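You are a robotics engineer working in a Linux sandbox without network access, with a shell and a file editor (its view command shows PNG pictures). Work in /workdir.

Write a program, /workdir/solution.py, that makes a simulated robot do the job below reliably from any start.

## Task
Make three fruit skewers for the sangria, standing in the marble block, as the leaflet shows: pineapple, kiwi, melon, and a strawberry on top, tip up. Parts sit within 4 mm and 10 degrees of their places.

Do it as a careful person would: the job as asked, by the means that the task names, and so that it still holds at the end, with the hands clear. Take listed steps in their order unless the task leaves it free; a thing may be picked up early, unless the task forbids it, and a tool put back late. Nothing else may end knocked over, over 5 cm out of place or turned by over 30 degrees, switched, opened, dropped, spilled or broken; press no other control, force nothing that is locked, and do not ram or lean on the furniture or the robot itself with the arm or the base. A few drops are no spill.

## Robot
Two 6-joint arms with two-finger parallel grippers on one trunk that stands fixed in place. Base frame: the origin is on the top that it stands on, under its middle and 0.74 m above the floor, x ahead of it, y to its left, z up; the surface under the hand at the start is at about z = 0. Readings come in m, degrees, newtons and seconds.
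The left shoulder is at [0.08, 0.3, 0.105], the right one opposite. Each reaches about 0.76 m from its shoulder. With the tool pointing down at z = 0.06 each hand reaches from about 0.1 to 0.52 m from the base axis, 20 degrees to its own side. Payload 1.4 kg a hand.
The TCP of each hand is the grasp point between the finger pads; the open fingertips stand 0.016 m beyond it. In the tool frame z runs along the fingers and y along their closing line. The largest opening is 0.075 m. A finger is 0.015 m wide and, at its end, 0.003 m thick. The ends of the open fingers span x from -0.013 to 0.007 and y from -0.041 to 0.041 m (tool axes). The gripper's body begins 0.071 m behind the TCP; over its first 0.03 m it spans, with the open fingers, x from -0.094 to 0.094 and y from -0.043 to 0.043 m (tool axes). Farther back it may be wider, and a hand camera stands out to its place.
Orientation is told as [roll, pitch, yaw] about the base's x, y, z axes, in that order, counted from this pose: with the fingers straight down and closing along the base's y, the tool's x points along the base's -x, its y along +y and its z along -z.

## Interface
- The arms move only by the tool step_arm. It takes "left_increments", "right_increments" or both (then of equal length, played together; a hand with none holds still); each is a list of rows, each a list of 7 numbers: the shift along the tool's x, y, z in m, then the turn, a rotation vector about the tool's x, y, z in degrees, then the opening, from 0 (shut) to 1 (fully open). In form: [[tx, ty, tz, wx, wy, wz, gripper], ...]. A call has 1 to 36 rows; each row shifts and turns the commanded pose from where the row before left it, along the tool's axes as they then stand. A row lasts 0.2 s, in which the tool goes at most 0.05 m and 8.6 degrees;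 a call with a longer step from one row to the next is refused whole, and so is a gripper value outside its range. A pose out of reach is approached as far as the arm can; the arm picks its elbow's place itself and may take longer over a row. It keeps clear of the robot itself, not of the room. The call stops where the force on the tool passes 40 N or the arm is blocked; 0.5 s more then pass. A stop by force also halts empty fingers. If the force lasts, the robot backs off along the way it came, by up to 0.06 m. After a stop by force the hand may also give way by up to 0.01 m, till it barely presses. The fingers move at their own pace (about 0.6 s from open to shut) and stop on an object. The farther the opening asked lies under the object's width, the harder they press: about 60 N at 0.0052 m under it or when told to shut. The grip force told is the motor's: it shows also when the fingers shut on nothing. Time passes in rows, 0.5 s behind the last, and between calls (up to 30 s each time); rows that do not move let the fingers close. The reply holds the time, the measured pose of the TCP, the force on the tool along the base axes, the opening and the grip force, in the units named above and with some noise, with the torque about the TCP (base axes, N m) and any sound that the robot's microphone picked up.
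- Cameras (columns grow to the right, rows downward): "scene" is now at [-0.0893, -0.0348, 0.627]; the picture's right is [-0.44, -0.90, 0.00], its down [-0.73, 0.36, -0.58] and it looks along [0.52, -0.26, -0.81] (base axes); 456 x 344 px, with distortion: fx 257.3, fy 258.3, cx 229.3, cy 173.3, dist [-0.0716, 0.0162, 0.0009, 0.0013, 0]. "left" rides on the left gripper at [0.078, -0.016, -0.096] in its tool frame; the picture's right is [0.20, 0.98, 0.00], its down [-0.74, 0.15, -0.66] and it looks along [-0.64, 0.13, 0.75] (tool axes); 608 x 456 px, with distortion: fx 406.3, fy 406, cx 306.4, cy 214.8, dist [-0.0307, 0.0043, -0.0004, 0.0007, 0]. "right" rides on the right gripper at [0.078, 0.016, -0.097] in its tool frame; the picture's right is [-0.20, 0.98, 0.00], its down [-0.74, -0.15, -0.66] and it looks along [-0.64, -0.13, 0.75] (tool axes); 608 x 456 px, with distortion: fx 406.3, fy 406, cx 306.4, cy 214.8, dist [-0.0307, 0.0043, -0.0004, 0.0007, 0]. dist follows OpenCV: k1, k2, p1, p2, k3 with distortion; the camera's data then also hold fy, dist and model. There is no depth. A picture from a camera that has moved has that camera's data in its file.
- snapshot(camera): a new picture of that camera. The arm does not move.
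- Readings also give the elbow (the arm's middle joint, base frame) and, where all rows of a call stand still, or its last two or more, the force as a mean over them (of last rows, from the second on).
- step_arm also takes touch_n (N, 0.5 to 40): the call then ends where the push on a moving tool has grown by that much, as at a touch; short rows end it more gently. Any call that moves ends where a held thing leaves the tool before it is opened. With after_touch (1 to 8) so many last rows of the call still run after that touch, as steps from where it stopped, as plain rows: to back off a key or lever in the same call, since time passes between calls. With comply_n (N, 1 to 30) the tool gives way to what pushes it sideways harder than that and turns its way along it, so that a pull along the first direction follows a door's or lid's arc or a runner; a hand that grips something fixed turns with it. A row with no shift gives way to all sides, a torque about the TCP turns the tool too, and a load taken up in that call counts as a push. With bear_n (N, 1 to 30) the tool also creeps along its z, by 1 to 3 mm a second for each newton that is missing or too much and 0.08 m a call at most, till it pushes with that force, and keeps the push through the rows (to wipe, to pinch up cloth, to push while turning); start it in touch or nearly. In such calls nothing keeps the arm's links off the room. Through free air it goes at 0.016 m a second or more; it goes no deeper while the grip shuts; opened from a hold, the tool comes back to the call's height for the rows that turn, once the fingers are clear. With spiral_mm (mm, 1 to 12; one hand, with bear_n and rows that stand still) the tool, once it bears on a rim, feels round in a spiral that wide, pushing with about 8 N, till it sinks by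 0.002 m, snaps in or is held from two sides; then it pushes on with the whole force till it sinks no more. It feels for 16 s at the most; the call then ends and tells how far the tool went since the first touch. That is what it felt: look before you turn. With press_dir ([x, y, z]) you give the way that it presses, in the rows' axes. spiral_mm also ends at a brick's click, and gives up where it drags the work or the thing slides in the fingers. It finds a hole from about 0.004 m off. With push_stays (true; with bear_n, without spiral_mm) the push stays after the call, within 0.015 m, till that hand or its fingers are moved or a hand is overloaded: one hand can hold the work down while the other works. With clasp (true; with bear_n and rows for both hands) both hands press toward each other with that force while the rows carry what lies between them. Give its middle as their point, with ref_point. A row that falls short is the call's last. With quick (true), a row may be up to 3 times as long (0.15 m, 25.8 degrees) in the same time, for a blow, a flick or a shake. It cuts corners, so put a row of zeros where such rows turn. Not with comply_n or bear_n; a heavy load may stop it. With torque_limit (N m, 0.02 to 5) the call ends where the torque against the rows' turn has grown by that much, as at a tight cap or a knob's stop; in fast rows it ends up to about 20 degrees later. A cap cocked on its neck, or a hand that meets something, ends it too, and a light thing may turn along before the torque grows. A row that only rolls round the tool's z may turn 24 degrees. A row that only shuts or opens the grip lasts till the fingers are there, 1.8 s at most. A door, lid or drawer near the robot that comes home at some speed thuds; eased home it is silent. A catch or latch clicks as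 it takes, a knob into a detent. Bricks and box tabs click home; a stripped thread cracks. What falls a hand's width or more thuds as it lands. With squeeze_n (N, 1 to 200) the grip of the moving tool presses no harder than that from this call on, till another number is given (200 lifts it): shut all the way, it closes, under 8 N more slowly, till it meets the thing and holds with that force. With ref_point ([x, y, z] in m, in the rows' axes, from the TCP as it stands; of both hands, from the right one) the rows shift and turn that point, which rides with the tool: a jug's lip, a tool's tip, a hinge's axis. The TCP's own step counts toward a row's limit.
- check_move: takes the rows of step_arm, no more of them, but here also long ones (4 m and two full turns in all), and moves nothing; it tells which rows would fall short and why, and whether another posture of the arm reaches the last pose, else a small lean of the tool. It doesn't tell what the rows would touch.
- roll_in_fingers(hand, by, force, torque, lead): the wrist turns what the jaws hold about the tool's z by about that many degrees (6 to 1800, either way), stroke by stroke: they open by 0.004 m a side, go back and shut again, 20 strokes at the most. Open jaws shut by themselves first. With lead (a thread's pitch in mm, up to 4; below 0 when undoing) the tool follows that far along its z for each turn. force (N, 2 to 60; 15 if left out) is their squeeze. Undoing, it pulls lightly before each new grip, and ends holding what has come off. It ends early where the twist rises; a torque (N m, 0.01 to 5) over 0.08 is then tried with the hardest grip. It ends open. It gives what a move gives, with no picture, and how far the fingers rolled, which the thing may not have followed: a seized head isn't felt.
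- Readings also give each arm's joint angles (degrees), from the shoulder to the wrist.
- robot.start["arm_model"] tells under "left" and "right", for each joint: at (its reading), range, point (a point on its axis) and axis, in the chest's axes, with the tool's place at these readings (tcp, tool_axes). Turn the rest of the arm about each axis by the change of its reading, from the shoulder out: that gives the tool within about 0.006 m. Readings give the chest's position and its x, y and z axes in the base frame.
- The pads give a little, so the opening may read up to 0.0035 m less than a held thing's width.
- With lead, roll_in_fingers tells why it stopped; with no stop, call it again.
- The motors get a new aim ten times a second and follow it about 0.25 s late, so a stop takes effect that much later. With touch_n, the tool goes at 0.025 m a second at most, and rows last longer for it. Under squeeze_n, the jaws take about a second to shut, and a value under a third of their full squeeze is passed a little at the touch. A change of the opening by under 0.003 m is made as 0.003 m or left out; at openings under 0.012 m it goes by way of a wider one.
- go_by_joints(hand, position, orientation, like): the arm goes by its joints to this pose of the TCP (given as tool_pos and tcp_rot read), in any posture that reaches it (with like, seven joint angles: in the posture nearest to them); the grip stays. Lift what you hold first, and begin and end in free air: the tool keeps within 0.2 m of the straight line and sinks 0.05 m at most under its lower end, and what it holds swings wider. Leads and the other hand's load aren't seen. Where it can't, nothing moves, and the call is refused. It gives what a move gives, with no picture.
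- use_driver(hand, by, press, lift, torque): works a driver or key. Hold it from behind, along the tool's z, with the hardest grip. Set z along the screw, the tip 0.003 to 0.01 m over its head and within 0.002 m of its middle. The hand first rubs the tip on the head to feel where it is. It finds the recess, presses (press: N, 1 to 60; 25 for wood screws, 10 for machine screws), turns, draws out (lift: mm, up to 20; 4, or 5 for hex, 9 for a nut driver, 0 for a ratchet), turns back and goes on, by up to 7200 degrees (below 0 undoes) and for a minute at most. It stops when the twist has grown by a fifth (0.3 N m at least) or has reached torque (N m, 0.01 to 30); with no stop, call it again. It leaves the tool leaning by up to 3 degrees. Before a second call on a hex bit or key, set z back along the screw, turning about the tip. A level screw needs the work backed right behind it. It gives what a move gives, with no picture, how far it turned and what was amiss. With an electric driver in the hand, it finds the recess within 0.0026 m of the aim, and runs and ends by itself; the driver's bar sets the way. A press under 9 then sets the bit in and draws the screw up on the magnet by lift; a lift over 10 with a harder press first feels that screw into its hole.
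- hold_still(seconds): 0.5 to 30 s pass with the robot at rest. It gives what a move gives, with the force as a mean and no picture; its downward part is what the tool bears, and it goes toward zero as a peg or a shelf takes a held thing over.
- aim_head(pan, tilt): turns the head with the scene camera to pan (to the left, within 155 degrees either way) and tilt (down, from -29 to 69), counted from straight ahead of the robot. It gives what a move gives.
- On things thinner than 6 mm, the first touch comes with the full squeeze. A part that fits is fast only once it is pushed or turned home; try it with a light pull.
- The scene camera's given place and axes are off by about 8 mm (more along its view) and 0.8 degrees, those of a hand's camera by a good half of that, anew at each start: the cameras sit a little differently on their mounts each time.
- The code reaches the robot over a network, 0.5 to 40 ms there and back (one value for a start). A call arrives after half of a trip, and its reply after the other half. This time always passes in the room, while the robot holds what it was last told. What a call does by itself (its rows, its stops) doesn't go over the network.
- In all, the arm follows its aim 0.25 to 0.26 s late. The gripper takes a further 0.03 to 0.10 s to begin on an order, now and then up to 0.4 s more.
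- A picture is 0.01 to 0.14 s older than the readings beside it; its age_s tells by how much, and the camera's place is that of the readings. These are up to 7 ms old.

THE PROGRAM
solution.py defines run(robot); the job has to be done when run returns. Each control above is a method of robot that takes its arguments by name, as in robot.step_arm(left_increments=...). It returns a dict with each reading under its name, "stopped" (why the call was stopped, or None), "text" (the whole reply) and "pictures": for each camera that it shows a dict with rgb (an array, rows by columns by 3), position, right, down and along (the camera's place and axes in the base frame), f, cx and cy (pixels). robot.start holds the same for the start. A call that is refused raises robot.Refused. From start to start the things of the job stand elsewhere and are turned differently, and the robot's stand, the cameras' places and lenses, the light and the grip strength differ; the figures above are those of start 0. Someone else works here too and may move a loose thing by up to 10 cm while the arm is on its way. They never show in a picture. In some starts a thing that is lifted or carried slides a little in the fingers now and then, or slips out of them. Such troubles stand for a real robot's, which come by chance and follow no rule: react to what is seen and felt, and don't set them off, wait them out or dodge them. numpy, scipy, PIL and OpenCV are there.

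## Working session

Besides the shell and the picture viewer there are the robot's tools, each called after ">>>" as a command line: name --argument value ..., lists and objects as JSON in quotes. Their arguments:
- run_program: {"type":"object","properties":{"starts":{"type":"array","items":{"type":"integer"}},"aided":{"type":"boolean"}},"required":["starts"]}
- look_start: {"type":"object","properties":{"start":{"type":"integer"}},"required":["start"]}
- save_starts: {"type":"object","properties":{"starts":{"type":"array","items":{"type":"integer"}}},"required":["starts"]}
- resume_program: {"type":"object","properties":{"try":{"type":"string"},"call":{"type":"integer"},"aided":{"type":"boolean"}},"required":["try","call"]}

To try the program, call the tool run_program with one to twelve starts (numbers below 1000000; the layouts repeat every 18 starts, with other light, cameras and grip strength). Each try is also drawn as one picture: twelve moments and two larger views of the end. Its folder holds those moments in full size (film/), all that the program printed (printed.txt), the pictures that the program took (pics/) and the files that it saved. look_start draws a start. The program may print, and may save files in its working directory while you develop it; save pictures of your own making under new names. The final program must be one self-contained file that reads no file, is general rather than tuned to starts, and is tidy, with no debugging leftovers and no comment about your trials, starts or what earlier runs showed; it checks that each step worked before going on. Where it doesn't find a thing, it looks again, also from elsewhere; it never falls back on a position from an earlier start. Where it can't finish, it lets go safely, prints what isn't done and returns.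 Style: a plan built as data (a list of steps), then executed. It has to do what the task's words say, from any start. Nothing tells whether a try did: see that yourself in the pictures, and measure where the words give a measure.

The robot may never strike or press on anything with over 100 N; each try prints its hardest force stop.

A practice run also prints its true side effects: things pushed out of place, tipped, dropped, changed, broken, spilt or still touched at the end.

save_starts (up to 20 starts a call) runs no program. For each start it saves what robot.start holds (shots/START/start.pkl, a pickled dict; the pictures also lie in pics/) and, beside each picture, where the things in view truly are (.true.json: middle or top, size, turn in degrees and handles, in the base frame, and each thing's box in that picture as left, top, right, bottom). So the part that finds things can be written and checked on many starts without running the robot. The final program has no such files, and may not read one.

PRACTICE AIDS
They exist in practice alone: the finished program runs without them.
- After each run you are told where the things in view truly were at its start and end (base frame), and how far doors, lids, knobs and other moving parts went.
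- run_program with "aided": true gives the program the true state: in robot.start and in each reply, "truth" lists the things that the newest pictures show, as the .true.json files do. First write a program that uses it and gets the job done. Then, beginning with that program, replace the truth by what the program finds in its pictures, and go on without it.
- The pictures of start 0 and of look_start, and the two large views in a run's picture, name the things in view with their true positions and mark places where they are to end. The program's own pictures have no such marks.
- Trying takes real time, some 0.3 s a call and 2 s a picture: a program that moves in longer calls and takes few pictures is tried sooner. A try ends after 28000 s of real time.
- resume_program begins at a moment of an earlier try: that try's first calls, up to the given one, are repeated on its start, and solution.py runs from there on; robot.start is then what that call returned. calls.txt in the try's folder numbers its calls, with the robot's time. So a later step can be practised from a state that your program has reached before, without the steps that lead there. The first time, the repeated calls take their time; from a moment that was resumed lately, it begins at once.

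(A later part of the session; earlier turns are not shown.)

```bash
cd /workdir && sed -n 520,1000p solution.py
```

```text
        return Fit(guess @ pose(state[:3], state[3:6]), (information, error), matched.mean(), matched.sum(), paint)


class TopView:
    """A picture laid flat on the table, for finding things of unknown place; balls hide parts of it."""

    CELL = 5 * MM

    def __init__(self, picture, height, balls=()):
        self.picture, eye = picture, picture.eye.pose
        x, y = np.meshgrid(np.arange(-0.05, 0.66, self.CELL), np.arange(-0.85, 0.85, self.CELL), indexing='ij')
        self.points = np.stack([x, y, np.full_like(x, height)], -1)
        seen = carry(inverse(eye), self.points)
        rays, self.pixels = seen / norm(seen, axis=2, keepdims=True), picture.project(seen)
        self.valid = picture.inside(self.pixels, 0) & (rays[..., 2] > 0.5)
        for *centre, radius in balls:
            centre = carry(inverse(eye), centre)
            self.valid &= rays @ centre < np.sqrt(max(centre @ centre - radius ** 2, 0))

    def layer(self, image):
        return lookup(image.astype(np.float32), self.pixels) * self.valid

    def peaks(self, score, least, apart):
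        """Cells of the local maxima, best first."""
        size = 2 * int(apart / self.CELL) + 1
        cells = np.argwhere((score >= cv2.dilate(score, np.ones((size, size)))) & (score > least) & self.valid)
        return sorted(map(tuple, cells), key=lambda cell: -score[cell])

    def fruit(self, shape):
        """(score, point) of the blobs that have the fruit's colour and size; those on a plate score higher."""
        paint = self.layer(self.picture.paint(shape.name))
        score = blur(paint, 7 * MM / self.CELL) - 1.3 * blur(paint, 24 * MM / self.CELL)
        plate = blur(self.layer(self.picture.paint('plate')), 24 * MM / self.CELL)
        return [(score[cell] + plate[cell], self.points[cell]) for cell in self.peaks(score, 0.06, 0.025)]

    def stands(self, shape):
        """(score, pose) of the colourless bars that have the block's or the holder's size and shade."""
        picture = self.picture
        wood = self.layer(norm(picture.chroma - (TABLE - GREY), axis=2) < 0.2)
        shade = self.layer(picture.light)
        shade /= np.median(shade[wood > 0.9]) if wood.max() > 0.9 else 128
        grey = ((0.36 - self.layer(norm(picture.chroma, axis=2))) / 0.16).clip(0, 1) * self.valid
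        body = grey * ((shade - 0.7) / 0.25 if shape is BLOCK else (0.85 - shade) / 0.3).clip(0, 1)
        half = shape.solids[0].points.max(0)[:2]
        grid = np.stack(np.meshgrid(*[np.arange(-30, 31) * self.CELL] * 2, indexing='ij'), -1)
        yaws, scores = np.arange(0, 180, 6) * DEG, []
        for yaw in yaws:
            beyond = (abs(grid @ pose(turn=yaw * UP)[:2, :2]) - half).max(2)
            inner, outer = (mask / mask.sum() for mask in (beyond < 0, (beyond > 0.012) & (beyond < 0.032)))
            scores.append(cv2.filter2D(body, -1, inner - 0.7 * outer) + 0.3 * cv2.filter2D(wood, -1, outer - inner))
        best, turn = np.max(scores, 0), yaws[np.argmax(scores, 0)]
        return [(best[cell], pose(self.points[cell] * (1, 1, 0), turn[cell] * UP))
                for cell in self.peaks(best, 0.3, 0.06)]


# ---------------------------------------------------------------- arms

JOINTS = [0, 1, 3, 4, 5, 6]
DEAD_BAND = np.array([0.27, 0.13, 0.56, 0.42, 0.48, 0.33]) * DEG
BAND_PER_TORQUE = np.array([0, 0.085, 0, 0, 0, 0]) * DEG
SLACK = 0.12 * DEG
FULL_OPENING = 75 * MM
LINK_RADIUS = 0.04
STALLED = 3.3 * MM
ELBOW_LEAST = 25 * DEG
PARKED = np.radians([-128, 22, 57, 72, 90, 0])
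SLID = spread(3, 0.6, 3, 4, 10, 4)

Body = namedtuple('Body', 'shape pose')


def chain(steps, angles):
    """Frames of the six links and the tool, for joint angles (..., 6)."""
    spin = np.zeros(angles.shape + (4, 4)) + np.eye(4)
    spin[..., 0, 0] = spin[..., 1, 1] = np.cos(angles)
    spin[..., 1, 0] = np.sin(angles)
    spin[..., 0, 1] = -spin[..., 1, 0]
    frames = np.zeros(angles.shape[:-1] + (7, 4, 4))
    frames[..., :6, :, :] = steps[:6] @ spin
    frames[..., 6, :, :] = steps[6]
    for i in range(1, 7):
        frames[..., i, :, :] = frames[..., i - 1, :, :] @ frames[..., i, :, :]
    return frames


def joint_jacobian(frames, point=None):
    """Shift of a point (the TCP if none is given) and turn of the tool, per joint angle."""
    point = frames[..., 6:, :3, 3] if point is None else point
    axes = frames[..., :6, :3, 2]
    return np.swapaxes(np.concatenate([np.cross(axes, point - frames[..., :6, :3, 3]), axes], -1), -1, -2)


def gap(T, goal):
    """Shift and turn from pose(s) T to the goal, in the room's axes."""
    turn = rotation_vector(goal[..., :3, :3] @ np.swapaxes(T[..., :3, :3], -1, -2))
    return np.concatenate([goal[..., :3, 3] - T[..., :3, 3], turn], -1)


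def link_centres(frames):
    """Centres of the balls that stand for an arm's links, from the shoulder to the wrist."""
    joints, share = frames[..., :3, 3], np.linspace(0, 1, 8)[:, None]
    links = [joints[..., k:k + 1, :] * (1 - share) + joints[..., k + 1:k + 2, :] * share for k in (1, 2)]
    return np.concatenate(links + [joints[..., 4:6, :]], -2)


class Kinematics:
    """One arm as its readings describe it (nominal), and as the belief corrects it."""

    def __init__(self, belief, start, side):
        self.belief, self.side = belief, side
        model = start['arm_model'][side]
        chest = rigid(square_up(start['chest axes']), start['chest position'])
        self.zero = np.radians(model['at'])[JOINTS]
        self.low, self.high = np.radians(model['range'])[JOINTS].T
        self.low[2] = ELBOW_LEAST
        homes = [rigid(Rotation.align_vectors([model['axis'][j]], [UP])[0].as_matrix(), model['point'][j])
                 for j in JOINTS]
        homes = chest @ np.array(homes + [rigid(square_up(model['tool_axes']), model['tcp'])])
        self.steps = inverse(np.vstack([[np.eye(4)], homes[:-1]])) @ homes
        self.shoulder, self.sense = homes[0, :3, 3], np.sign(homes[0, 2, 2])
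        column = [(0, 0, z, 0.05) for z in (0.02, 0.06)] + [(0, y, -0.04, 0.06) for y in (-0.08, -0.045, 0.045, 0.08)]
        self.base = np.array(column) + (*self.shoulder[:2], 0, 0)
        self.links = [Frame(belief, self.steps[0], spread(3, 3, 2.2, 0.7, 0.7, 1.5))]
        self.links += [Frame(belief, step, spread(0, 0, 0, 0.15, 0.15, offset))
                       for step, offset in zip(self.steps[1:], (1.2, 1.2, 2.5, 1.5, 2.8))]
        errors = [((0, 0, 0, 0.5, 0.3, 0), (0, 0.05, 0.05, 0.2, 0.3, 0.3)),
                  ((-0.12, -0.02, -0.01, -0.02, -0.05, -0.03), (0.06, 0.04, 0.04, 0.04, 0.05, 0.05)),
                  ((0,) * 6, (0, 0.02, 0.02, 0.06, 0.1, 0.05)), ((0,) * 6, (0.04,) * 6)]
        self.errors = [Unknown(belief, np.radians(mean), np.diag(np.radians(sigma) ** 2)) for mean, sigma in errors]
        self.flex, self.play, self.droop, self.jitter = self.errors
        corners = lathe([(-33, 33), (33, 33)], sides=12)
        self.upper_arm = Shape('arm', [Solid(np.vstack([corners, corners + self.steps[2, :3, 3]]))], *[None] * 5)
        self.slack, self.q = np.zeros(6), self.angles(start)
        mount = inverse(self.nominal(self.q)) @ camera_pose(start['pictures'][side])
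        self.eye = Frame(belief, mount, spread(3, 3, 4, 0.4, 0.4, 0.4), self)

    def nominal(self, q):
        return chain(self.steps, q - self.zero)[..., 6, :, :]

    def angles(self, reply):
        """Joint angles, made finer with the tool's read pose."""
        q = np.radians(reply[self.side + '_joint angles'])[JOINTS]
        turned = Rotation.from_euler('xyz', reply[self.side + '_tcp_rot'], degrees=True).as_matrix()
        read = rigid(turned @ pointing(0, 0), reply[self.side + '_tool_pos'])
        frames, weight = chain(self.steps, q - self.zero), 1 / np.repeat([0.1 * MM, 0.04 * DEG], 3)
        rows = np.vstack([joint_jacobian(frames) * weight[:, None], np.eye(6) / (0.035 * DEG)])
        return q + np.linalg.lstsq(rows, np.r_[gap(frames[6], read) * weight, np.zeros(6)], rcond=None)[0]

    def causes(self, q):
        """What each joint's error grows with: gravity's torque, the last motion, the side it hangs on."""
        frames = chain(self.steps, q - self.zero)
        axes, points = frames[..., :6, :2, 2], frames[..., :6, :2, 3]
        hand = (frames[..., 6, :2, :] @ (-0.04, 0, -0.09, 1))[..., None, :]
        centres = np.concatenate([points[..., :1, :], (points[..., 1:3, :] + points[..., 2:4, :]) / 2,
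                                  points[..., 4:, :], hand], -2)
        weights = np.triu(np.tile([0, 1.3, 1.0, 0.45, 0.35, 0.6], (6, 1))) * 9.81
        lever = weights @ centres - weights.sum(1)[:, None] * points
        torque = lever[..., 0] * axes[..., 1] - lever[..., 1] * axes[..., 0]
        return torque, self.slack, np.tanh(torque / 0.05), 1.0

    def frames(self, q):
        """True frames of the links and the tool at the readings q."""
        slip = sum(error.value * cause for error, cause in zip(self.errors, self.causes(q)))
        return chain(np.array([link.value for link in self.links] + [self.steps[6]]), q + slip - self.zero)

    def tool(self, q):
        return self.frames(q)[..., 6, :, :]

    @property
    def pose(self):
        return self.tool(self.q)

    @property
    def balls(self):
        centres = link_centres(self.frames(self.q))
        return np.vstack([self.base, np.c_[centres, np.full(len(centres), LINK_RADIUS)]])

    @property
    def limb(self):
        """The upper arm, which may stand in the way of the hand's camera."""
        return Body(self.upper_arm, self.frames(self.q)[1])

    def twists(self):
        frames, out = self.frames(self.q), np.zeros((6, len(self.belief.cov)))
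        for link, before in zip(self.links, [np.eye(4), *frames]):
            out[:, link.slot] = adjoint(before @ link.value)
        turning = joint_jacobian(frames, np.zeros(3))
        for error, cause in zip(self.errors, self.causes(self.q)):
            out[:, error.slot] = turning * cause
        return out

    def solve(self, goals, seed=None):
        """Readings that put the tool at the goals, and how far (rad) they stay inside the joints' ranges."""
        if seed is None:
            seed = np.zeros(goals.shape[:-2] + (6,)) + np.radians([0, 20, 85, 50, 90, 0])
            seed[..., 0] = self.sense * heading(goals[..., :3, 3] - 0.06 * goals[..., :3, 2] - self.shoulder)
        shape, weight = goals.shape[:-2], np.array([1, 1, 1, 0.2, 0.2, 0.2])
        q, goals = (seed + np.zeros(shape + (6,))).reshape(-1, 6), goals.reshape(-1, 4, 4)
        missed, busy = np.ones(len(q)), np.ones(len(q), bool)
        for count in range(24):
            frames = self.frames(q[busy])
            error = gap(frames[:, 6], goals[busy]) * weight
            rows = np.swapaxes(joint_jacobian(frames), 1, 2) * weight
            step = np.linalg.solve(rows @ np.swapaxes(rows, 1, 2) + 1e-5 * np.eye(6), rows @ error[..., None])[..., 0]
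            q[busy] = np.clip(q[busy] + step / (abs(step).max(1, keepdims=True) / 0.5).clip(1), self.low, self.high)
            before, missed[busy] = missed.copy(), norm(error, axis=1)
            busy &= (missed > 2e-5) & ((count < 7) | (missed < 0.95 * before))
            if not busy.any():
                break
        room = np.where(missed < 2e-4, np.minimum(q - self.low, self.high - q).min(1), -1)
        return q.reshape(shape + (6,)), room.reshape(shape)

    def bearing(self, tool, point):
        """Yaw of a tool pose, counted from the way from the shoulder to a point, and its tilt."""
        return wrap(heading(tool[:3, 1]) - np.pi / 2 - heading(point - self.shoulder)), np.arcsin(-tool[2, 0])

    def passed(self, q):
        """Note that the joints went to q; their slack follows."""
        self.slack, self.q = np.clip(self.slack + (q - self.q) / SLACK, -1, 1), q
        self.jitter.value = np.zeros(6)
        self.jitter.forget(self.jitter.doubt)


class Arm(Kinematics):
    """Moves one arm. A joint stops a dead band short of its command, so commands lead by that much."""

    def __init__(self, robot, belief, side):
        super().__init__(belief, robot.start, side)
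        self.robot, self.command, self.grip = robot, self.q, 1.0
        self.hand = Thing(belief, None, np.eye(4), np.zeros((6, 6)), self)
        self.lens = Lens(robot.start['pictures'][side], self.eye)
        self.load, self.calibrated, self.anchored, self.berth = None, False, False, 0.0
        self.note(robot.start)

    def note(self, reply):
        self.passed(self.angles(reply))
        self.opening, self.squeeze = reply[self.side + '_opening'], reply[self.side + '_grasp_force']
        self.hand.shape = hand_shape(round(self.opening / MM, 1))

    def anchor(self):
        """Rows count from the commanded pose; make that known by sending the arm to where it is."""
        if self.anchored:
            return
        here, self.command = self.nominal(self.q), self.q
        angles = Rotation.from_matrix(here[:3, :3] @ pointing(0, 0)).as_euler('xyz', degrees=True)
        with suppress(self.robot.Refused):
            self.note(self.robot.go_by_joints(hand=self.side, position=here[:3, 3].tolist(),
                                              orientation=angles.tolist(),
                                              like=np.degrees(np.insert(self.q, 2, 0)).tolist()))
        self.anchored = True

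    def step(self, rows, **options):
        rows = np.c_[rows[:, :3], rows[:, 3:] / DEG, np.full(len(rows), self.grip)]
        try:
            reply = self.robot.step_arm(**{self.side + '_increments': rows.tolist()}, **options)
        except self.robot.Refused as refusal:
            self.anchored = False
            raise Trouble(f'a move of the {self.side} arm was refused: {refusal}') from refusal
        self.note(reply)
        halted = reply['stopped'] or 'out of reach' in reply['text']
        if "robot's body" in reply['text']:
            self.berth = min(self.berth + 4 * MM, 12 * MM)
        self.anchored &= not halted
        if self.load and not self.grips(self.load.shape):
            raise Trouble(f'the {self.load.shape.name} slipped out of the fingers')
        if halted:
            raise Trouble(f'the {self.side} arm was stopped: {reply["stopped"] or "out of reach"}')

    def send(self, commands):
        for first in range(0, len(commands), 36):
            part = commands[first:first + 36]
            poses = self.nominal(np.vstack([self.command, part]))
            self.command = part[-1]
            self.step(change(poses[:-1], poses[1:]))

    def sample(self, path, spacing, eased=False):
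        """Points along straight joint-space legs, so spaced that no part of the hand moves farther between two."""
        fine = np.vstack([np.linspace(a, b, 2 + int(abs(b - a).max() / 0.1))[1:] for a, b in zip(path, path[1:])])
        fine = np.vstack([path[0], fine])
        poses = self.nominal(fine)
        steps = change(poses[:-1], poses[1:])
        sizes = np.max([norm(steps[:, :3], axis=1), 0.3 * norm(steps[:, 3:], axis=1),
                        0.2 * abs(np.diff(fine, axis=0)).max(1)], 0)
        ends = np.r_[0, np.cumsum(sizes + 1e-9)]
        share = np.linspace(0, 1, 2 + int(ends[-1] / spacing * (1.35 if eased else 1)))
        along = ends[-1] * (0.3 * share + 0.7 * share ** 2 * (3 - 2 * share) if eased else share)
        return np.stack([np.interp(along, ends, joint) for joint in fine.T], 1), along

    def band(self, q):
        return DEAD_BAND + BAND_PER_TORQUE * abs(self.causes(q)[0])

    def catch_up(self, ways):
        """Joints that were just moving (the given ways) trail by their dead band; that shows where the command lies."""
        drift = self.q + ways * self.band(self.q) - self.command
        self.command = self.command + 0.7 * abs(ways) * drift.clip(-0.5 * DEG, 0.5 * DEG)

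    def follow(self, legs, stride=0.033):
        """Move through legs (lists of readings), and all but rest at the end of each."""
        self.anchor()
        commands, command, last, travel = [], self.command, self.q, np.zeros(6)
        for leg in legs:
            path = self.sample([self.q, *leg], stride, eased=True)[0][1:]
            for q, band in zip(path, self.band(path)):
                step = (q - last) * (abs(q - last) > 0.08 * DEG)
                command = np.where(step, q + band * np.sign(step), command)
                last, travel = last + step, travel * (travel * step >= 0) + step
                commands.append(command)
                self.passed(q)
            commands.append(command)
        slack = self.slack
        self.send(np.array(commands))
        self.slack = slack
        self.catch_up(np.sign(travel) * (abs(travel) > DEG))

    def straight(self, goal):
        """Readings along the straight line of the tool to the goal."""
        start = self.pose
        step = change(start, goal)
        count = 2 + int(max(norm(step[:3]) / 0.006, norm(step[3:]) / 0.03))
        share = np.linspace(0, 1, count)[1:, None]
        path, room = self.solve(start @ pose(share * step[:3], share * step[3:]), self.q)
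        if room.min() < 0.2 * DEG:
            raise NoWay(f'the {self.side} arm cannot follow a straight line there')
        return path

    def creep(self, path):
        """Follow a straight path point by point until the hand stays behind; tells how far short it ends."""
        goal = self.tool(path[-1])[:3, 3]
        way = (goal - self.pose[:3, 3]) / norm(goal - self.pose[:3, 3])
        for q in path:
            self.follow([[q]])
            if (self.tool(q) - self.pose)[:3, 3] @ way > STALLED:
                break
        return (goal - self.pose[:3, 3]) @ way

    def nudge(self, turns):
        """Turn a little the joints that have non-zero entries."""
        self.anchor()
        ways, before = np.sign(turns), self.q
        lacking = (self.band(self.q) - (self.command - self.q) * ways).clip(0)
        backlash = self.play.value * (ways - self.slack) * abs(ways)
        self.send((self.command + turns - backlash + ways * lacking)[None])
        self.catch_up(ways * ((self.q - before) * ways > 0.1 * DEG))

    def settle(self, goal, point, tolerance, free=UP):
        """Bring a point of the tool to where it is at the goal, with few joints; errors along free count less."""
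        weight = np.diag([1, 1, 1, 0.012, 0.012, 0.012])
        weight[:3, :3] -= 0.7 * np.outer(free, free)
        unfollowed = np.zeros(3)
        for count in range(8):
            frames = self.frames(self.q)
            error = weight @ gap(frames[6] @ pose(point), goal @ pose(point))
            unfollowed += error[:3] * (count > 0)
            if norm(error[:3]) < tolerance or norm(unfollowed) > 4.5 * MM:
                break
            rows = weight @ joint_jacobian(frames, carry(frames[6], point))
            used = np.array(list(product((0, 1), repeat=6))[1:])
            parts = rows.T * used[..., None]
            turns = np.linalg.solve(parts @ np.swapaxes(parts, 1, 2) + 2e-5 * np.eye(6), parts @ error[:, None])[..., 0]
            taut = (self.command - self.q) * np.sign(turns) > 0.7 * self.band(self.q)
            scatter = used * np.where(taut, 0.08, 0.16) * DEG * norm(rows, axis=0)
            best = turns[norm(np.c_[turns @ rows.T - error, scatter, 0.0045 * turns], axis=1).argmin()]
            self.nudge(best / max(1, abs(best).max() / (2 * DEG)))

    def open(self, width):
        """Set the fingers to a width; as long as they press on something, their squeeze stays limited."""
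        options = {'squeeze_n': 200} if self.grip else {}
        self.grip = min(width / FULL_OPENING, 1.0)
        self.step(np.zeros((1, 6)), **options)

    def release(self, width):
        self.load = None
        self.open(width)

    def shut(self, force):
        self.grip = 0.0
        self.step(np.zeros((1, 6)), squeeze_n=force)
        self.step(np.zeros((2, 6)))

    def grips(self, shape):
        """Whether the fingers press on something as wide as the shape."""
        return self.squeeze > 0.5 and max(0.8 * shape.width - 2 * MM, 1.5 * MM) < self.opening < shape.width + 3 * MM

    def hold(self, thing, grasp):
        """Note that the fingers have shut on a thing and centred it."""
        place = inverse(self.pose) @ thing.pose
        place[1, 3] -= carry(place, grasp.height * UP)[1]
        about = adjoint(inverse(place) @ pose(grasp.pad, (0, np.arctan2(place[0, 2], place[2, 2]), 0)))
        thing.put(place, about @ SLID @ about.T, self)
        thing.forget(about @ grasp.doubt @ about.T)
        self.load = thing


# ---------------------------------------------------------------- clearances and routes

HAND_BACK = [Solid(box((-80, 35), (-36, 36), (-101, -150))), Solid(box((-115, 35), (-36, 36), (-135, -200))),
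             Solid(box((-10, 80), (-16, 16), (-104, -122)))]
CAMERA = box((-19, 19), (-17, 17), (-30, 3))
POLE = np.array([(-0.25 * z, 0, z, 0.045) for z in np.arange(0, 0.5, 0.035)])
LEAFLET_LEAN = 28 * DEG


class Space:
    """The room for one arm, with its fingers at an opening and the balls of a load (tool axes) between them.

    Clearances have three columns: from things, from the table, and of the hand from its own arm.
    """

    def __init__(self, arm, obstacles, wall, opening, load=np.zeros((0, 4))):
        self.arm, self.obstacles, self.wall, self.load = arm, obstacles, wall, load
        self.solids = hand_shape(round(opening / MM)).solids + HAND_BACK + [Solid(carry(arm.eye.value, CAMERA))]
        self.corners = np.vstack([solid.points for solid in self.solids])
        self.margin = np.array([0.018, 0.04, 0.004] if arm.calibrated else [0.035, 0.06, 0.004])

    def clearance(self, q):
        frames, balls = self.arm.frames(q), np.vstack([self.obstacles, self.arm.base])
        tool, links = frames[:, 6], link_centres(frames)
        local = carry(inverse(tool), balls[:, :3])
        close = norm(local - (-0.02, 0, -0.08), axis=2) < 0.22
        points, gaps = local[close], np.full(close.shape, 0.2)
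        gaps[close] = np.min([solid.distance(points) for solid in self.solids]
                             + [(cdist(points, self.load[:, :3]) - self.load[:, 3]).min(1, initial=0.2)], 0)
        link_gaps = cdist(links.reshape(-1, 3), self.obstacles[:, :3]) - self.obstacles[:, 3] - LINK_RADIUS
        hand = carry(tool, self.corners)
        outer = np.concatenate([hand, carry(tool, self.load[:, :3]) - self.load[:, 3:] * UP], 1)
        wall_gaps = (self.wall - outer[..., 0]) * np.cos(LEAFLET_LEAN) + outer[..., 2] * np.sin(LEAFLET_LEAN)
        things = np.min([(gaps - balls[:, 3]).min(1), link_gaps.reshape(len(q), -1).min(1), wall_gaps.min(1)], 0)
        camera, outward = carry(tool, carry(self.arm.eye.value, [(0, 0, -0.013)])), self.arm.sense * q[:, 0]
        wrist = carry(frames[:, 5], [-0.035 * UP])[:, 0] - self.arm.shoulder
        own = np.min([norm(links[:, :8] - camera, axis=2).min(1) - 0.068,
                      norm(links[:, :1] - hand, axis=2).min(1) - 0.06,
                      wrist[:, 0] * np.cos(outward) + wrist[:, 1] * np.sin(outward) - 0.02], 0)
        return np.c_[things, outer[..., 2].min(1) - PLATE_FLOOR, own - self.arm.berth]

    def rate(self, poses, least):
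        """Readings for each row of tool poses and its cost: infinite if it is out of reach or less clear than least."""
        q, room = self.arm.solve(poses)
        room, clear = np.minimum(room, q[..., 2] - ELBOW_LEAST - 5 * DEG).min(1), np.full((len(q), 3), -1.0)
        reached = room > 1.2 * DEG
        if reached.any():
            clear[reached] = self.clearance(q[reached].reshape(-1, 6)).reshape(reached.sum(), -1, 3).min(1)
        cost = (1 - np.c_[room, clear[:, ::2]] / (12 * DEG, 0.03, 0.02)).clip(0) ** 2 @ (2, 3, 2)
        cost += 0.5 * (q[:, -1, 4] - np.pi / 2) ** 2 + 0.3 * q[:, -1, 5] ** 2
        return q, np.where((clear > (least, MM, 0)).all(1), cost, np.inf)

    def route(self, goal, random):
        """Corners of a short path to the goal that keeps the margin, or near its ends as much as they allow."""
        arm, ends = self.arm, np.array([self.arm.q, goal])
        end_poses, end_gaps = arm.tool(ends), self.clearance(ends) - 1.5 * MM

        def free_part(a, b):
            """How far the straight way from a to b is free, and whether that is all of it."""
            q = arm.sample([a, b], 0.008)[0]
            tools = arm.tool(q)
            apart = np.stack([norm(change(end, tools) * (1, 1, 1, 0.1, 0.1, 0.1), axis=1) for end in end_poses], 1)
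            growth = (apart[..., None] - (0.025, 0, 0.025)).clip(0) * (0.2, 0.4, 0.2)
            needed = np.minimum((end_gaps + growth).min(1), margin)
            count = (self.clearance(q) >= needed).all(1).cumprod().sum()
            return q[:count], count == len(q)

        def shortened(path):
            if len(path) == 1:
                return []
            skip = next(k for k in range(len(path) - 1, 0, -1) if k == 1 or free_part(path[0], path[k])[1])
            return [path[skip]] + shortened(path[skip:])

        trees = [[[end]] for end in ends]
        for attempt in range(300):
            side, margin = attempt % 2, self.margin * (np.interp(attempt, (30, 130), (1, 0.45)), 1, 1)
            branch = trees[side][random.integers(len(trees[side]))]
            if attempt:
                shift = random.normal((0, 0, 1, 0, 0, 0), (0.5, 0.5, 0.4, 1.5, 1.5, 3)) * random.uniform(0.03, 0.1)
                rows = joint_jacobian(arm.frames(branch[-1]))
                target = branch[-1] + np.linalg.solve(rows.T @ rows + 1e-3 * np.eye(6), rows.T @ shift)
                steps = free_part(branch[-1], target.clip(arm.low + DEG, arm.high - DEG))[0]
                if len(steps) < 3:
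                    continue
                branch = branch + [steps[-1]]
                trees[side].append(branch)
            others = trees[1 - side]
            for other in [others[-1], min(others, key=lambda other: norm(other[-1] - branch[-1]))][:len(others)]:
```

```bash
cd /workdir && sed -n 1000,1400p solution.py
```

```text
            for other in [others[-1], min(others, key=lambda other: norm(other[-1] - branch[-1]))][:len(others)]:
                if free_part(branch[-1], other[-1])[1]:
                    return shortened((branch + other[::-1])[::1 - 2 * side])
        raise NoWay(f'no free way for the {arm.side} arm')


# ---------------------------------------------------------------- the scene

ON_TABLE, IN_SLOT = spread(12, 12, 0.2, 0.05, 0.05, 4), spread(1.5, 1.5, 0.7, 5, 5, 0)
ON_PLATE = spread(8, 8, 0.8, 0.7, 0.7, 15)
IN_HOLE, ON_SKEWER = spread(0.5, 0.5, 0.7, 1.5, 1.5, 0), spread(1.2, 1.2, 1.5, 3, 3, 12)
LEAST_SHARE = {'hand': 0.6, 'block': 0.7, 'holder': 0.75, 'skewer': 0.55}
OUTLOOKS = [(0, 0), (30, 0), (-30, 0), (0, 12), (60, 0), (-55, 8)]
CALIBRATION_VIEWS = [(0, 10, 0.32), (45, 20, 0.3), (80, 0, 0.28), (0, 35, 0.27), (-45, 25, 0.3), (-80, 5, 0.28)]


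class Scene:
    """What is known of the things on the table, and the moves that serve to look at them."""

    def __init__(self, robot):
        self.robot, self.belief, self.random = robot, Belief(), np.random.default_rng(1)
        self.arms = [Arm(robot, self.belief, side) for side in ('right', 'left')]
        self.head = Frame(self.belief, np.eye(4), spread(7, 7, 10, 0.8, 0.8, 0.8))
        self.outlook, self.outlooks = robot.start['head pan, tilt'], cycle(OUTLOOKS)
        self.block = self.holder = None
        self.loose, self.stacks, self.hints, self.wall = [], [[] for _ in HOLES], [], 1.0
        self.failures = 0

    def things(self):
        return [thing for thing in [self.block, self.holder, *self.loose, *sum(self.stacks, [])] if thing]

    def spare(self, shape):
        return [thing for thing in self.loose if thing.shape is shape]

    # ---- moving

    def space(self, arm, opening=None, load=None, without=()):
        """The room for an arm as it is, or as it would be with another opening or load (shape, place in the tool)."""
        other = self.arms[arm is self.arms[0]]
        obstacles = np.vstack([POLE, other.base] + [thing.balls for thing in self.things() if thing not in without])
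        if not load and arm.load and arm.load not in without:
            load = arm.load.shape, arm.load.value
        balls = np.c_[carry(load[1], load[0].balls[:, :3]), load[0].balls[:, 3]] if load else np.zeros((0, 4))
        return Space(arm, obstacles, self.wall, opening or arm.opening, balls)

    def go(self, arm, q):
        """Take a free way to the readings q; the other arm gets out of the way first."""
        if q is not PARKED:
            self.park(self.arms[arm is self.arms[0]])
        arm.follow([[corner] for corner in self.space(arm).route(q, self.random)])

    def park(self, arm):
        if abs(arm.q - PARKED).max() > 5 * DEG:
            self.go(arm, PARKED)

    def varied(self, costs):
        """Costs that scatter the more the oftener the step has failed, so that it is tried in other ways."""
        return costs + 1.5 * self.failures * self.random.random(costs.shape)

    def go_best(self, arm, goals, costs):
        """Go to the cheapest of the goals to which there is a way, and tell which that was."""
        for index in np.argsort(self.varied(costs))[:4]:
            if np.isfinite(costs[index]):
                try:
                    self.go(arm, goals[index])
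                    return index
                except NoWay:
                    continue
        raise NoWay(f'the {arm.side} arm cannot get there')

    def draw_back(self, arm):
        """Lift the hand a little and pull it toward its shoulder, away from whatever it may be near."""
        goal = arm.pose
        outward = (goal[:3, 3] - arm.shoulder) * (1, 1, 0)
        goal[:3, 3] -= outward * max(0, 1 - 0.25 / norm(outward))
        goal[2, 3] = 0.15
        arm.follow([arm.straight(goal)])

    def advance(self, arm, space, poses, least, stride):
        """Take the tool through poses for as long as they are within reach and clear."""
        q, costs = space.rate(np.reshape(poses, (-1, 1, 4, 4)), least)
        way = q[:np.isfinite(costs).cumprod().sum(), 0]
        if len(way):
            arm.follow([way], stride)

    def rise(self, arm):
        """Lift the hand straight up over everything, since things may not stand where they are thought to."""
        lacking = 0.19 - (arm.load or arm).pose[2, 3]
        if lacking > 0.02:
            self.advance(arm, self.space(arm), pose(np.outer(np.linspace(0.01, lacking, 12), UP)) @ arm.pose, -1, 0.02)

    def withdraw(self, arm):
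        """Take the open fingers straight off what stands between them, by the way that has the most room."""
        tool = arm.pose
        ways = [tool[:3, :3] @ (np.sin(angle), 0, -np.cos(angle)) for angle in np.arange(-45, 91, 15) * DEG]
        poses = np.array([pose(np.outer((0.015, 0.03, 0.045), way)) @ tool for way in ways])
        space = self.space(arm)
        q, costs = space.rate(poses, min(3 * MM, space.clearance(arm.q[None])[0, 0] - MM))
        if np.isfinite(costs).any():
            arm.follow([q[(costs - 100 * space.clearance(q[:, 2])[:, 0]).argmin()]], 0.015)

    def view(self, arm, wanted, point, yaw=0.0, tilt=20 * DEG, distance=0.28):
        """Point the hand's camera at a point, as nearly from the wished side as there is room for."""
        wish, latitude = np.array([yaw, tilt, distance, 0, 0]), np.array([0.5, 0.3, 0.06, 0.025, 0.03])
        space, lens = self.space(arm), arm.eye.value[:3, 3]
        for count, boldness in (700, 2.5), (3000, 5):
            strays = self.random.normal(size=(count, 5)) * np.linspace(0.1, boldness, count)[:, None]
            views = (wish + strays * latitude).clip((-2, -0.4, 0.17, -0.06, -0.015), (2, 1.0, 0.42, 0.06, 0.1))
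            turns = pointing(heading(point - arm.shoulder) + views[:, 0], views[:, 1])
            rays = np.c_[np.zeros(count), views[:, 3:]] + (0.06 if arm.load else 0.035) * UP - lens
            aims = lens + views[:, 2:3] * rays / norm(rays, axis=1, keepdims=True)
            q, costs = space.rate(rigid(turns, point - np.einsum('nij,nj->ni', turns, aims))[:, None], space.margin[0])
            if np.isfinite(costs).sum() >= 5:
                break
        costs = 0.5 * costs + (((views - wish) / latitude) ** 2).sum(1)
        best = np.argsort(costs)[:np.isfinite(costs).sum()]
        best = best[::1 + len(best) // 80][:24]
        hidden = [sum((1 - self.in_sight(arm, q[index, 0], thing)) ** 2 for thing in wanted) for index in best]
        self.go_best(arm, q[best, 0], costs[best] + 10 * np.array(hidden))

    # ---- looking

    def besides(self, thing):
        everything = [other for arm in self.arms for other in (arm.hand, arm.load, arm.limb) if other] + self.things()
        return [other for other in everything if other is not thing]

    def in_sight(self, arm, q, thing):
        """The share of a thing's outline that the hand's camera would see at the readings q."""
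        here, arm.q = arm.q, q
        blockers = arm.lens.blockers(thing.shape, thing.pose, self.besides(thing))
        outline = arm.lens.outline(thing.shape, thing.pose, blockers, 9)
        arm.q = here
        return len(outline.pixels) / max(outline.whole, 1)

    @staticmethod
    def blind_spot(picture, thing):
        """What one picture cannot tell of a thing's pose; fruit gives in a grip, so its size says little there."""
        shape = thing.shape
        ray = carry(inverse(thing.pose), picture.eye.pose[:3, 3]) - min(shape.height / 2, COLLAR) * UP
        cov = np.diag(np.repeat([0.2 * MM, 0.2 * MM / max(shape.height, shape.width)], 3) ** 2)
        cov[:3, :3] += np.outer(ray, ray) * (0.03 if thing.squeezed else 0.002) ** 2
        if shape is SKEWER:
            across = np.cross(ray, UP) / norm(ray[:2])
            cov[3:, 3:] += np.outer(across, across) * DEG ** 2
        return cov

    def measure(self, picture, thing, doubting=True, least=None):
        """Find a thing in a picture and learn from it; doubting allows that it has shifted. None if it is hidden."""
        others, jacobian, floor = self.besides(thing), thing.seen_from(picture.eye), self.blind_spot(picture, thing)
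        for doubt in [share * thing.doubt for share in (0, 0.1, 1)][:3 if doubting else 1]:
            cov = jacobian @ self.belief.cov @ jacobian.T + doubt
            fit = picture.fit(thing.looks, thing.pose, 2 * (cov + floor), others, self.random)
            if fit is None:
                return None
            information, error = fit.information
            information = np.linalg.solve(np.eye(6) + information @ floor, information)
            surprise = error @ np.linalg.solve(np.eye(6) + information @ cov, information @ error)
            enough = least or LEAST_SHARE.get(thing.shape.name, 0.76 - 0.22 * fit.paint)
            if fit.share > enough and fit.paint > 0.03 and surprise < 22:
                thing.loosen(doubt)
                self.belief.update(jacobian, information, error)
                return True
        return False

    def measure_load(self, picture, arm):
        """Find the part in the hand, even if it has slid or turned far in the fingers."""
        part = arm.load
        if self.measure(picture, part, least=0.68):
            return True
        pad = grasp_of(part.shape).pad
        turns, sinkings = np.arange(-60, 61, 12) * DEG, np.arange(0.012, part.shape.height / 3, 0.01)
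        guesses = [arm.pose @ pose(pad, (0, turn, 0)) @ pose(-pad) @ part.value for turn in turns]
        guesses += [part.pose @ pose(-sinking * UP) for sinking in sinkings]
        fits = [picture.fit(part.looks, guess, part.doubt, self.besides(part), self.random) for guess in guesses]
        fit = max(filter(None, fits), key=lambda fit: fit.share, default=None)
        if fit and fit.share > (0.7 if lean(inverse(part.pose) @ fit.pose) > 15 * DEG else 0.87):
            part.put(inverse(arm.pose) @ fit.pose, part.doubt, arm)
        return self.measure(picture, part, least=0.47)

    def look(self, arm, *wanted):
        """Take a picture with a hand's camera and measure what it shows; tells which wanted things it does not."""
        picture = self.picture = Picture(self.robot.snapshot(camera=arm.side)['pictures'][arm.side], arm.eye)
        if not arm.calibrated:
            self.measure(picture, arm.hand, False)
        found = {arm.load: self.measure_load(picture, arm)} if arm.load else {}
        sought = [thing for thing in dict.fromkeys([self.block, *wanted]) if thing not in found]
        for thing in sorted(sought, key=lambda thing: (BLOCK, HOLDER, *PARTS).index(thing.shape)):
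            found[thing] = self.measure(picture, thing, thing in wanted)
        back = inverse(arm.eye.pose)
        middles = {thing: carry(back, thing.point(thing.shape.height / 2)) for thing in self.things()}
        shown = [thing for thing, at in middles.items()
                 if thing not in found and picture.inside(picture.project(at)) and not self.unsure(arm, thing)]
        for thing in sorted(shown, key=lambda thing: norm(middles[thing]))[:4]:
            self.measure(picture, thing, False)
        return [thing for thing in wanted if found[thing] is False or thing is wanted[0] and not found[thing]]

    def see(self, arm, *wanted):
        missing = self.look(arm, *wanted)
        if missing:
            raise Unseen(missing[0])

    def inspect(self, arm, wanted, point, yaw=0.0, tilt=20 * DEG, distance=0.28):
        """See things round a point; if need be, from other sides too."""
        for aside in (0, 35, -35):
            self.view(arm, wanted, point, yaw + aside * DEG, tilt, distance)
            missing = self.look(arm, *wanted)
            if not missing:
                return
        raise Unseen(missing[0])

    def unsure(self, arm, thing):
        jacobian = thing.seen_from(arm.eye)[:3]
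        return np.trace(jacobian @ self.belief.cov @ jacobian.T) > (6 * MM) ** 2

    def calibrate(self, arm):
        """Learn an arm's errors from views of the block."""
        for yaw, tilt, distance in [] if arm.calibrated else CALIBRATION_VIEWS:
            self.inspect(arm, [self.block], self.block.point(BLOCK.height), yaw * DEG, tilt * DEG, distance)
        arm.calibrated = True

    def nearest_arm(self, point):
        return min(self.arms, key=lambda arm: max(norm((point - arm.shoulder)[:2]), 0.45) - 0.08 * arm.calibrated
                   + 0.01 * norm(point - arm.shoulder))

    # ---- finding

    def glance(self, pan, tilt):
        """A picture from the head, turned so far from the middle of the work; what looks like fruit is noted."""
        for arm in self.arms:
            self.park(arm)
        self.robot.aim_head(pan=float(self.outlook[0] + pan), tilt=float(min(self.outlook[1] + tilt, 68)))
        data = self.robot.snapshot(camera='scene')['pictures']['scene']
        self.head.put(camera_pose(data), self.head.doubt)
        picture = Picture(data, self.head)
        top = TopView(picture, 0.02)
        self.hints += [(score, shape, point) for shape in FRUITS for score, point in top.fruit(shape)]
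        return picture

    def locate(self, picture, shape, known):
        """The block or the holder as a picture shows it, or None; one that is known cannot have gone far."""
        if known and self.measure(picture, known, False):
            return known
        robot = np.vstack([POLE] + [arm.balls for arm in self.arms])
        guesses = TopView(picture, 0.7 * shape.height, robot).stands(shape)
        before, riders, best, found = np.eye(4), [], 1.35, None
        if known:
            before, best = known.pose, 1.15
            riders = [Body(thing.shape, inverse(before) @ thing.pose)
                      for thing in self.things() if thing.rides_on(known)]
            guesses = [(0.6, before)] + [guess for guess in guesses if norm(change(before, guess[1])[:3]) < 0.15]
        for score, guess in guesses[:8]:
            guess = guess @ pose(turn=np.pi * UP * (guess[:3, 0] @ before[:3, 0] < 0))
            others = [Body(rider.shape, guess @ rider.pose) for rider in riders] + [self.block] * (shape is HOLDER)
            fit = picture.fit(shape, guess, spread(10, 10, 3, 1, 1, 5), others, self.random)
            apart = norm(guess[:2, 3] - self.block.pose[:2, 3]) if shape is HOLDER else 0
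            worth = score + fit.share - 1.5 * max(0, apart - 0.3) if fit else 0
            if worth > best:
                best, found = worth, pose(fit.pose[:3, 3] * (1, 1, 0), heading(fit.pose[:3, 0]) * UP)
        if found is None:
            return None
        if not known:
            return Thing(self.belief, shape, found, ON_TABLE)
        known.put(found, ON_TABLE)
        return known

    def survey(self):
        """Find the block, and the holder as long as it is needed, with the head's camera."""
        block, holder = None, self.holder if self.holder and not self.spare(SKEWER) else None
        for outlook in OUTLOOKS:
            picture = self.glance(*outlook)
            block = block or self.locate(picture, BLOCK, self.block)
            self.block = block or self.block
            holder = holder or block and self.locate(picture, HOLDER, self.holder)
            self.holder = holder or self.holder
            if block and holder:
                self.wall = max(thing.pose[0, 3] for thing in self.things()) + 0.03
                way = block.point(0) - self.head.pose[:3, 3]
                self.outlook = np.degrees([heading(way), np.arcsin(-way[2] / norm(way))])
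                return
        raise Trouble(f'the {"holder" if block else "block"} is nowhere to be seen')

    def sight_skewers(self, arm):
        """See from two sides how the skewers stand in the holder; they may lean any way in their slots."""
        skewers = self.spare(SKEWER)
        for skewer in skewers:
            slot = min(SLOTS, key=lambda x: abs(x * MM - skewer.value[0, 3]))
            skewer.put(pose((slot * MM, 0, SLOT_FLOOR)), IN_SLOT, self.holder)
        for yaw in (35, -35) if skewers else ():
            self.inspect(arm, [self.holder, *skewers], self.holder.point(0.06), yaw * DEG, distance=0.32)

    def discover(self, picture):
        """Take up the fruit that a picture shows and that is not known yet."""
        top = TopView(picture, 0.018)
        for shape in FRUITS:
            for _, point in top.fruit(shape):
                known = [thing.pose[:3, 3] for thing in self.loose]
                if norm(point - picture.eye.pose[:3, 3]) > 0.45 or known and cdist([point], known).min() < 0.03:
                    continue
                yaws = np.radians([0] if shape.round else [0, 30, 60])
                guesses = [pose((*point[:2], PLATE_FLOOR), yaw * UP) for yaw in yaws]
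                fits = [picture.fit(shape, guess, ON_PLATE, self.things(), self.random) for guess in guesses]
                fit = max(filter(None, fits), key=lambda fit: fit.share, default=None)
                if fit and fit.share > 0.75 and fit.paint > 0.25 and fit.edges > 25:
                    place = pose((*fit.pose[:2, 3], PLATE_FLOOR), heading(fit.pose[:3, 0]) * UP)
                    self.loose.append(Thing(self.belief, shape, place, ON_PLATE))
                    if not self.measure(picture, self.loose[-1]):
                        self.loose.pop()
        self.wall = max(thing.pose[0, 3] for thing in self.things()) + 0.03

    def gather(self, shape, count):
        """Look wherever a fruit of this kind may be, until so many loose ones are known."""
        for _ in range(10):
            known = [thing.pose[:3, 3] for thing in self.things()]
            self.hints = [(score, kind, point) for score, kind, point in self.hints
                          if cdist([point], known).min() > (0.025 if self.failures else 0.04)
                          and point[0] < self.wall + 0.12 and norm(point - self.block.point(0)) < 0.55]
            if len(self.spare(shape)) >= count:
                return
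            hints = [(score + 0.5 * (kind is shape), *point)
                     for score, kind, point in self.hints if kind is shape or score > 0.6]
            if not hints:
                self.glance(*next(self.outlooks))
                continue
            point = np.array(max(hints)[1:])
            self.hints = [hint for hint in self.hints if norm(hint[2] - point) > 0.04]
            arm = self.nearest_arm(point)
            self.calibrate(arm)
            try:
                self.view(arm, [Body(shape, pose(point * (1, 1, 0)))], point, distance=0.3)
            except NoWay:
                continue
            self.look(arm)
            self.discover(self.picture)


# ---------------------------------------------------------------- the job

# The pad point (tool axes) meets the thing's axis at this height; tilts are the tool's lean from that axis.
Grasp = namedtuple('Grasp', 'pad height tilts best_tilt force doubt')
FRUIT_GRASP = Grasp(np.array([0, 0, 10 * MM]), 11 * MM, np.arange(0, 49, 6) * DEG, 27 * DEG, 3,
                    spread(0.8, 0.3, 0.6, 1.5, 2.5, 2))
SKEWER_GRASP = Grasp(np.array([-3 * MM, 0, 8 * MM]), 94 * MM, np.arange(8, 39, 5) * DEG, 12 * DEG, 20,
                     spread(2.5, 0.3, 0.6, 1.5, 3, 2))
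TIGHT = 0.45  # share of the usual finger spread and clearance that has to do where fruit stands close together
LETTING_GO = 14 * MM  # the fingers open by so much more than a seated part is wide
HOVER, CLOSE, ENGAGED = 10 * MM, 4 * MM, -7 * MM  # heights of a part over the rim or tip that takes it
YAWS = np.r_[-90:-30:15, -32, -25:26:5, 32, 45:91:15] * DEG
PICK_YAWS = np.r_[-115:-30:17, -20:21:10, 30:116:17] * DEG
ANY_TILTS = np.arange(-36, 49, 6) * DEG


def grasp_of(shape):
    return SKEWER_GRASP if shape is SKEWER else FRUIT_GRASP


def hand_on(shape, yaw, tilt):
    """Pose(s) of the tool in the frame of the thing that it holds."""
    grasp = grasp_of(shape)
    return rigid(pointing(yaw, tilt), grasp.height * UP) @ pose(-grasp.pad)


def approach(shape, tool, near=False):
    """Where the tool pauses on its way to a thing: level with a skewer, else back along the fingers."""
    if shape is SKEWER:
        return pose((0.02 if near else 0.05) * np.cross(UP, tool[..., :3, 1])) @ tool
    return tool @ pose(-(shape.height + 6 * MM if near else 0.075) * UP)


def lifted(shape, tool):
    return pose((0.032 if shape is SKEWER else 0.045) * UP) @ tool


def twist_for(shape, yaw):
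    """The turn that sets a square part, threaded at a yaw, in line with the block, and the depth that it takes."""
    off = wrap(-yaw, np.pi / 2) * (not shape.round)
    twist = off - np.clip(off, -2 * DEG, 2 * DEG)
    return twist, np.minimum(-2 * ENGAGED + 0.12 * abs(twist), 0.075)


class Job(Scene):
    """The skills. Each one checks its result, and can be begun again from where a failure left things."""

    def __init__(self, robot):
        super().__init__(robot)
        self.order, self.confirmed = [], [0] * len(HOLES)
        self.vacated, self.leeway = [], 1.0

    def hole_pose(self, hole):
        return self.block.pose @ pose((HOLES[hole] * MM, 0, 0))

    def seat(self, shape, hole):
        """Where a part goes: what carries it, the axis in that frame, and the heights of the rim and of its place."""
        if shape is SKEWER:
            return self.block, pose((HOLES[hole] * MM, 0, 0)), BLOCK.height, HOLE_FLOOR
        skewer, *beneath = self.stacks[hole]
        return skewer, np.eye(4), SKEWER.height, COLLAR + sum(fruit.shape.height for fruit in beneath)

    def opening_for(self, shape):
        return shape.width + self.leeway * (0.03 if shape is SKEWER else 0.022)

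    def reaches(self, arm, thing, tools):
```

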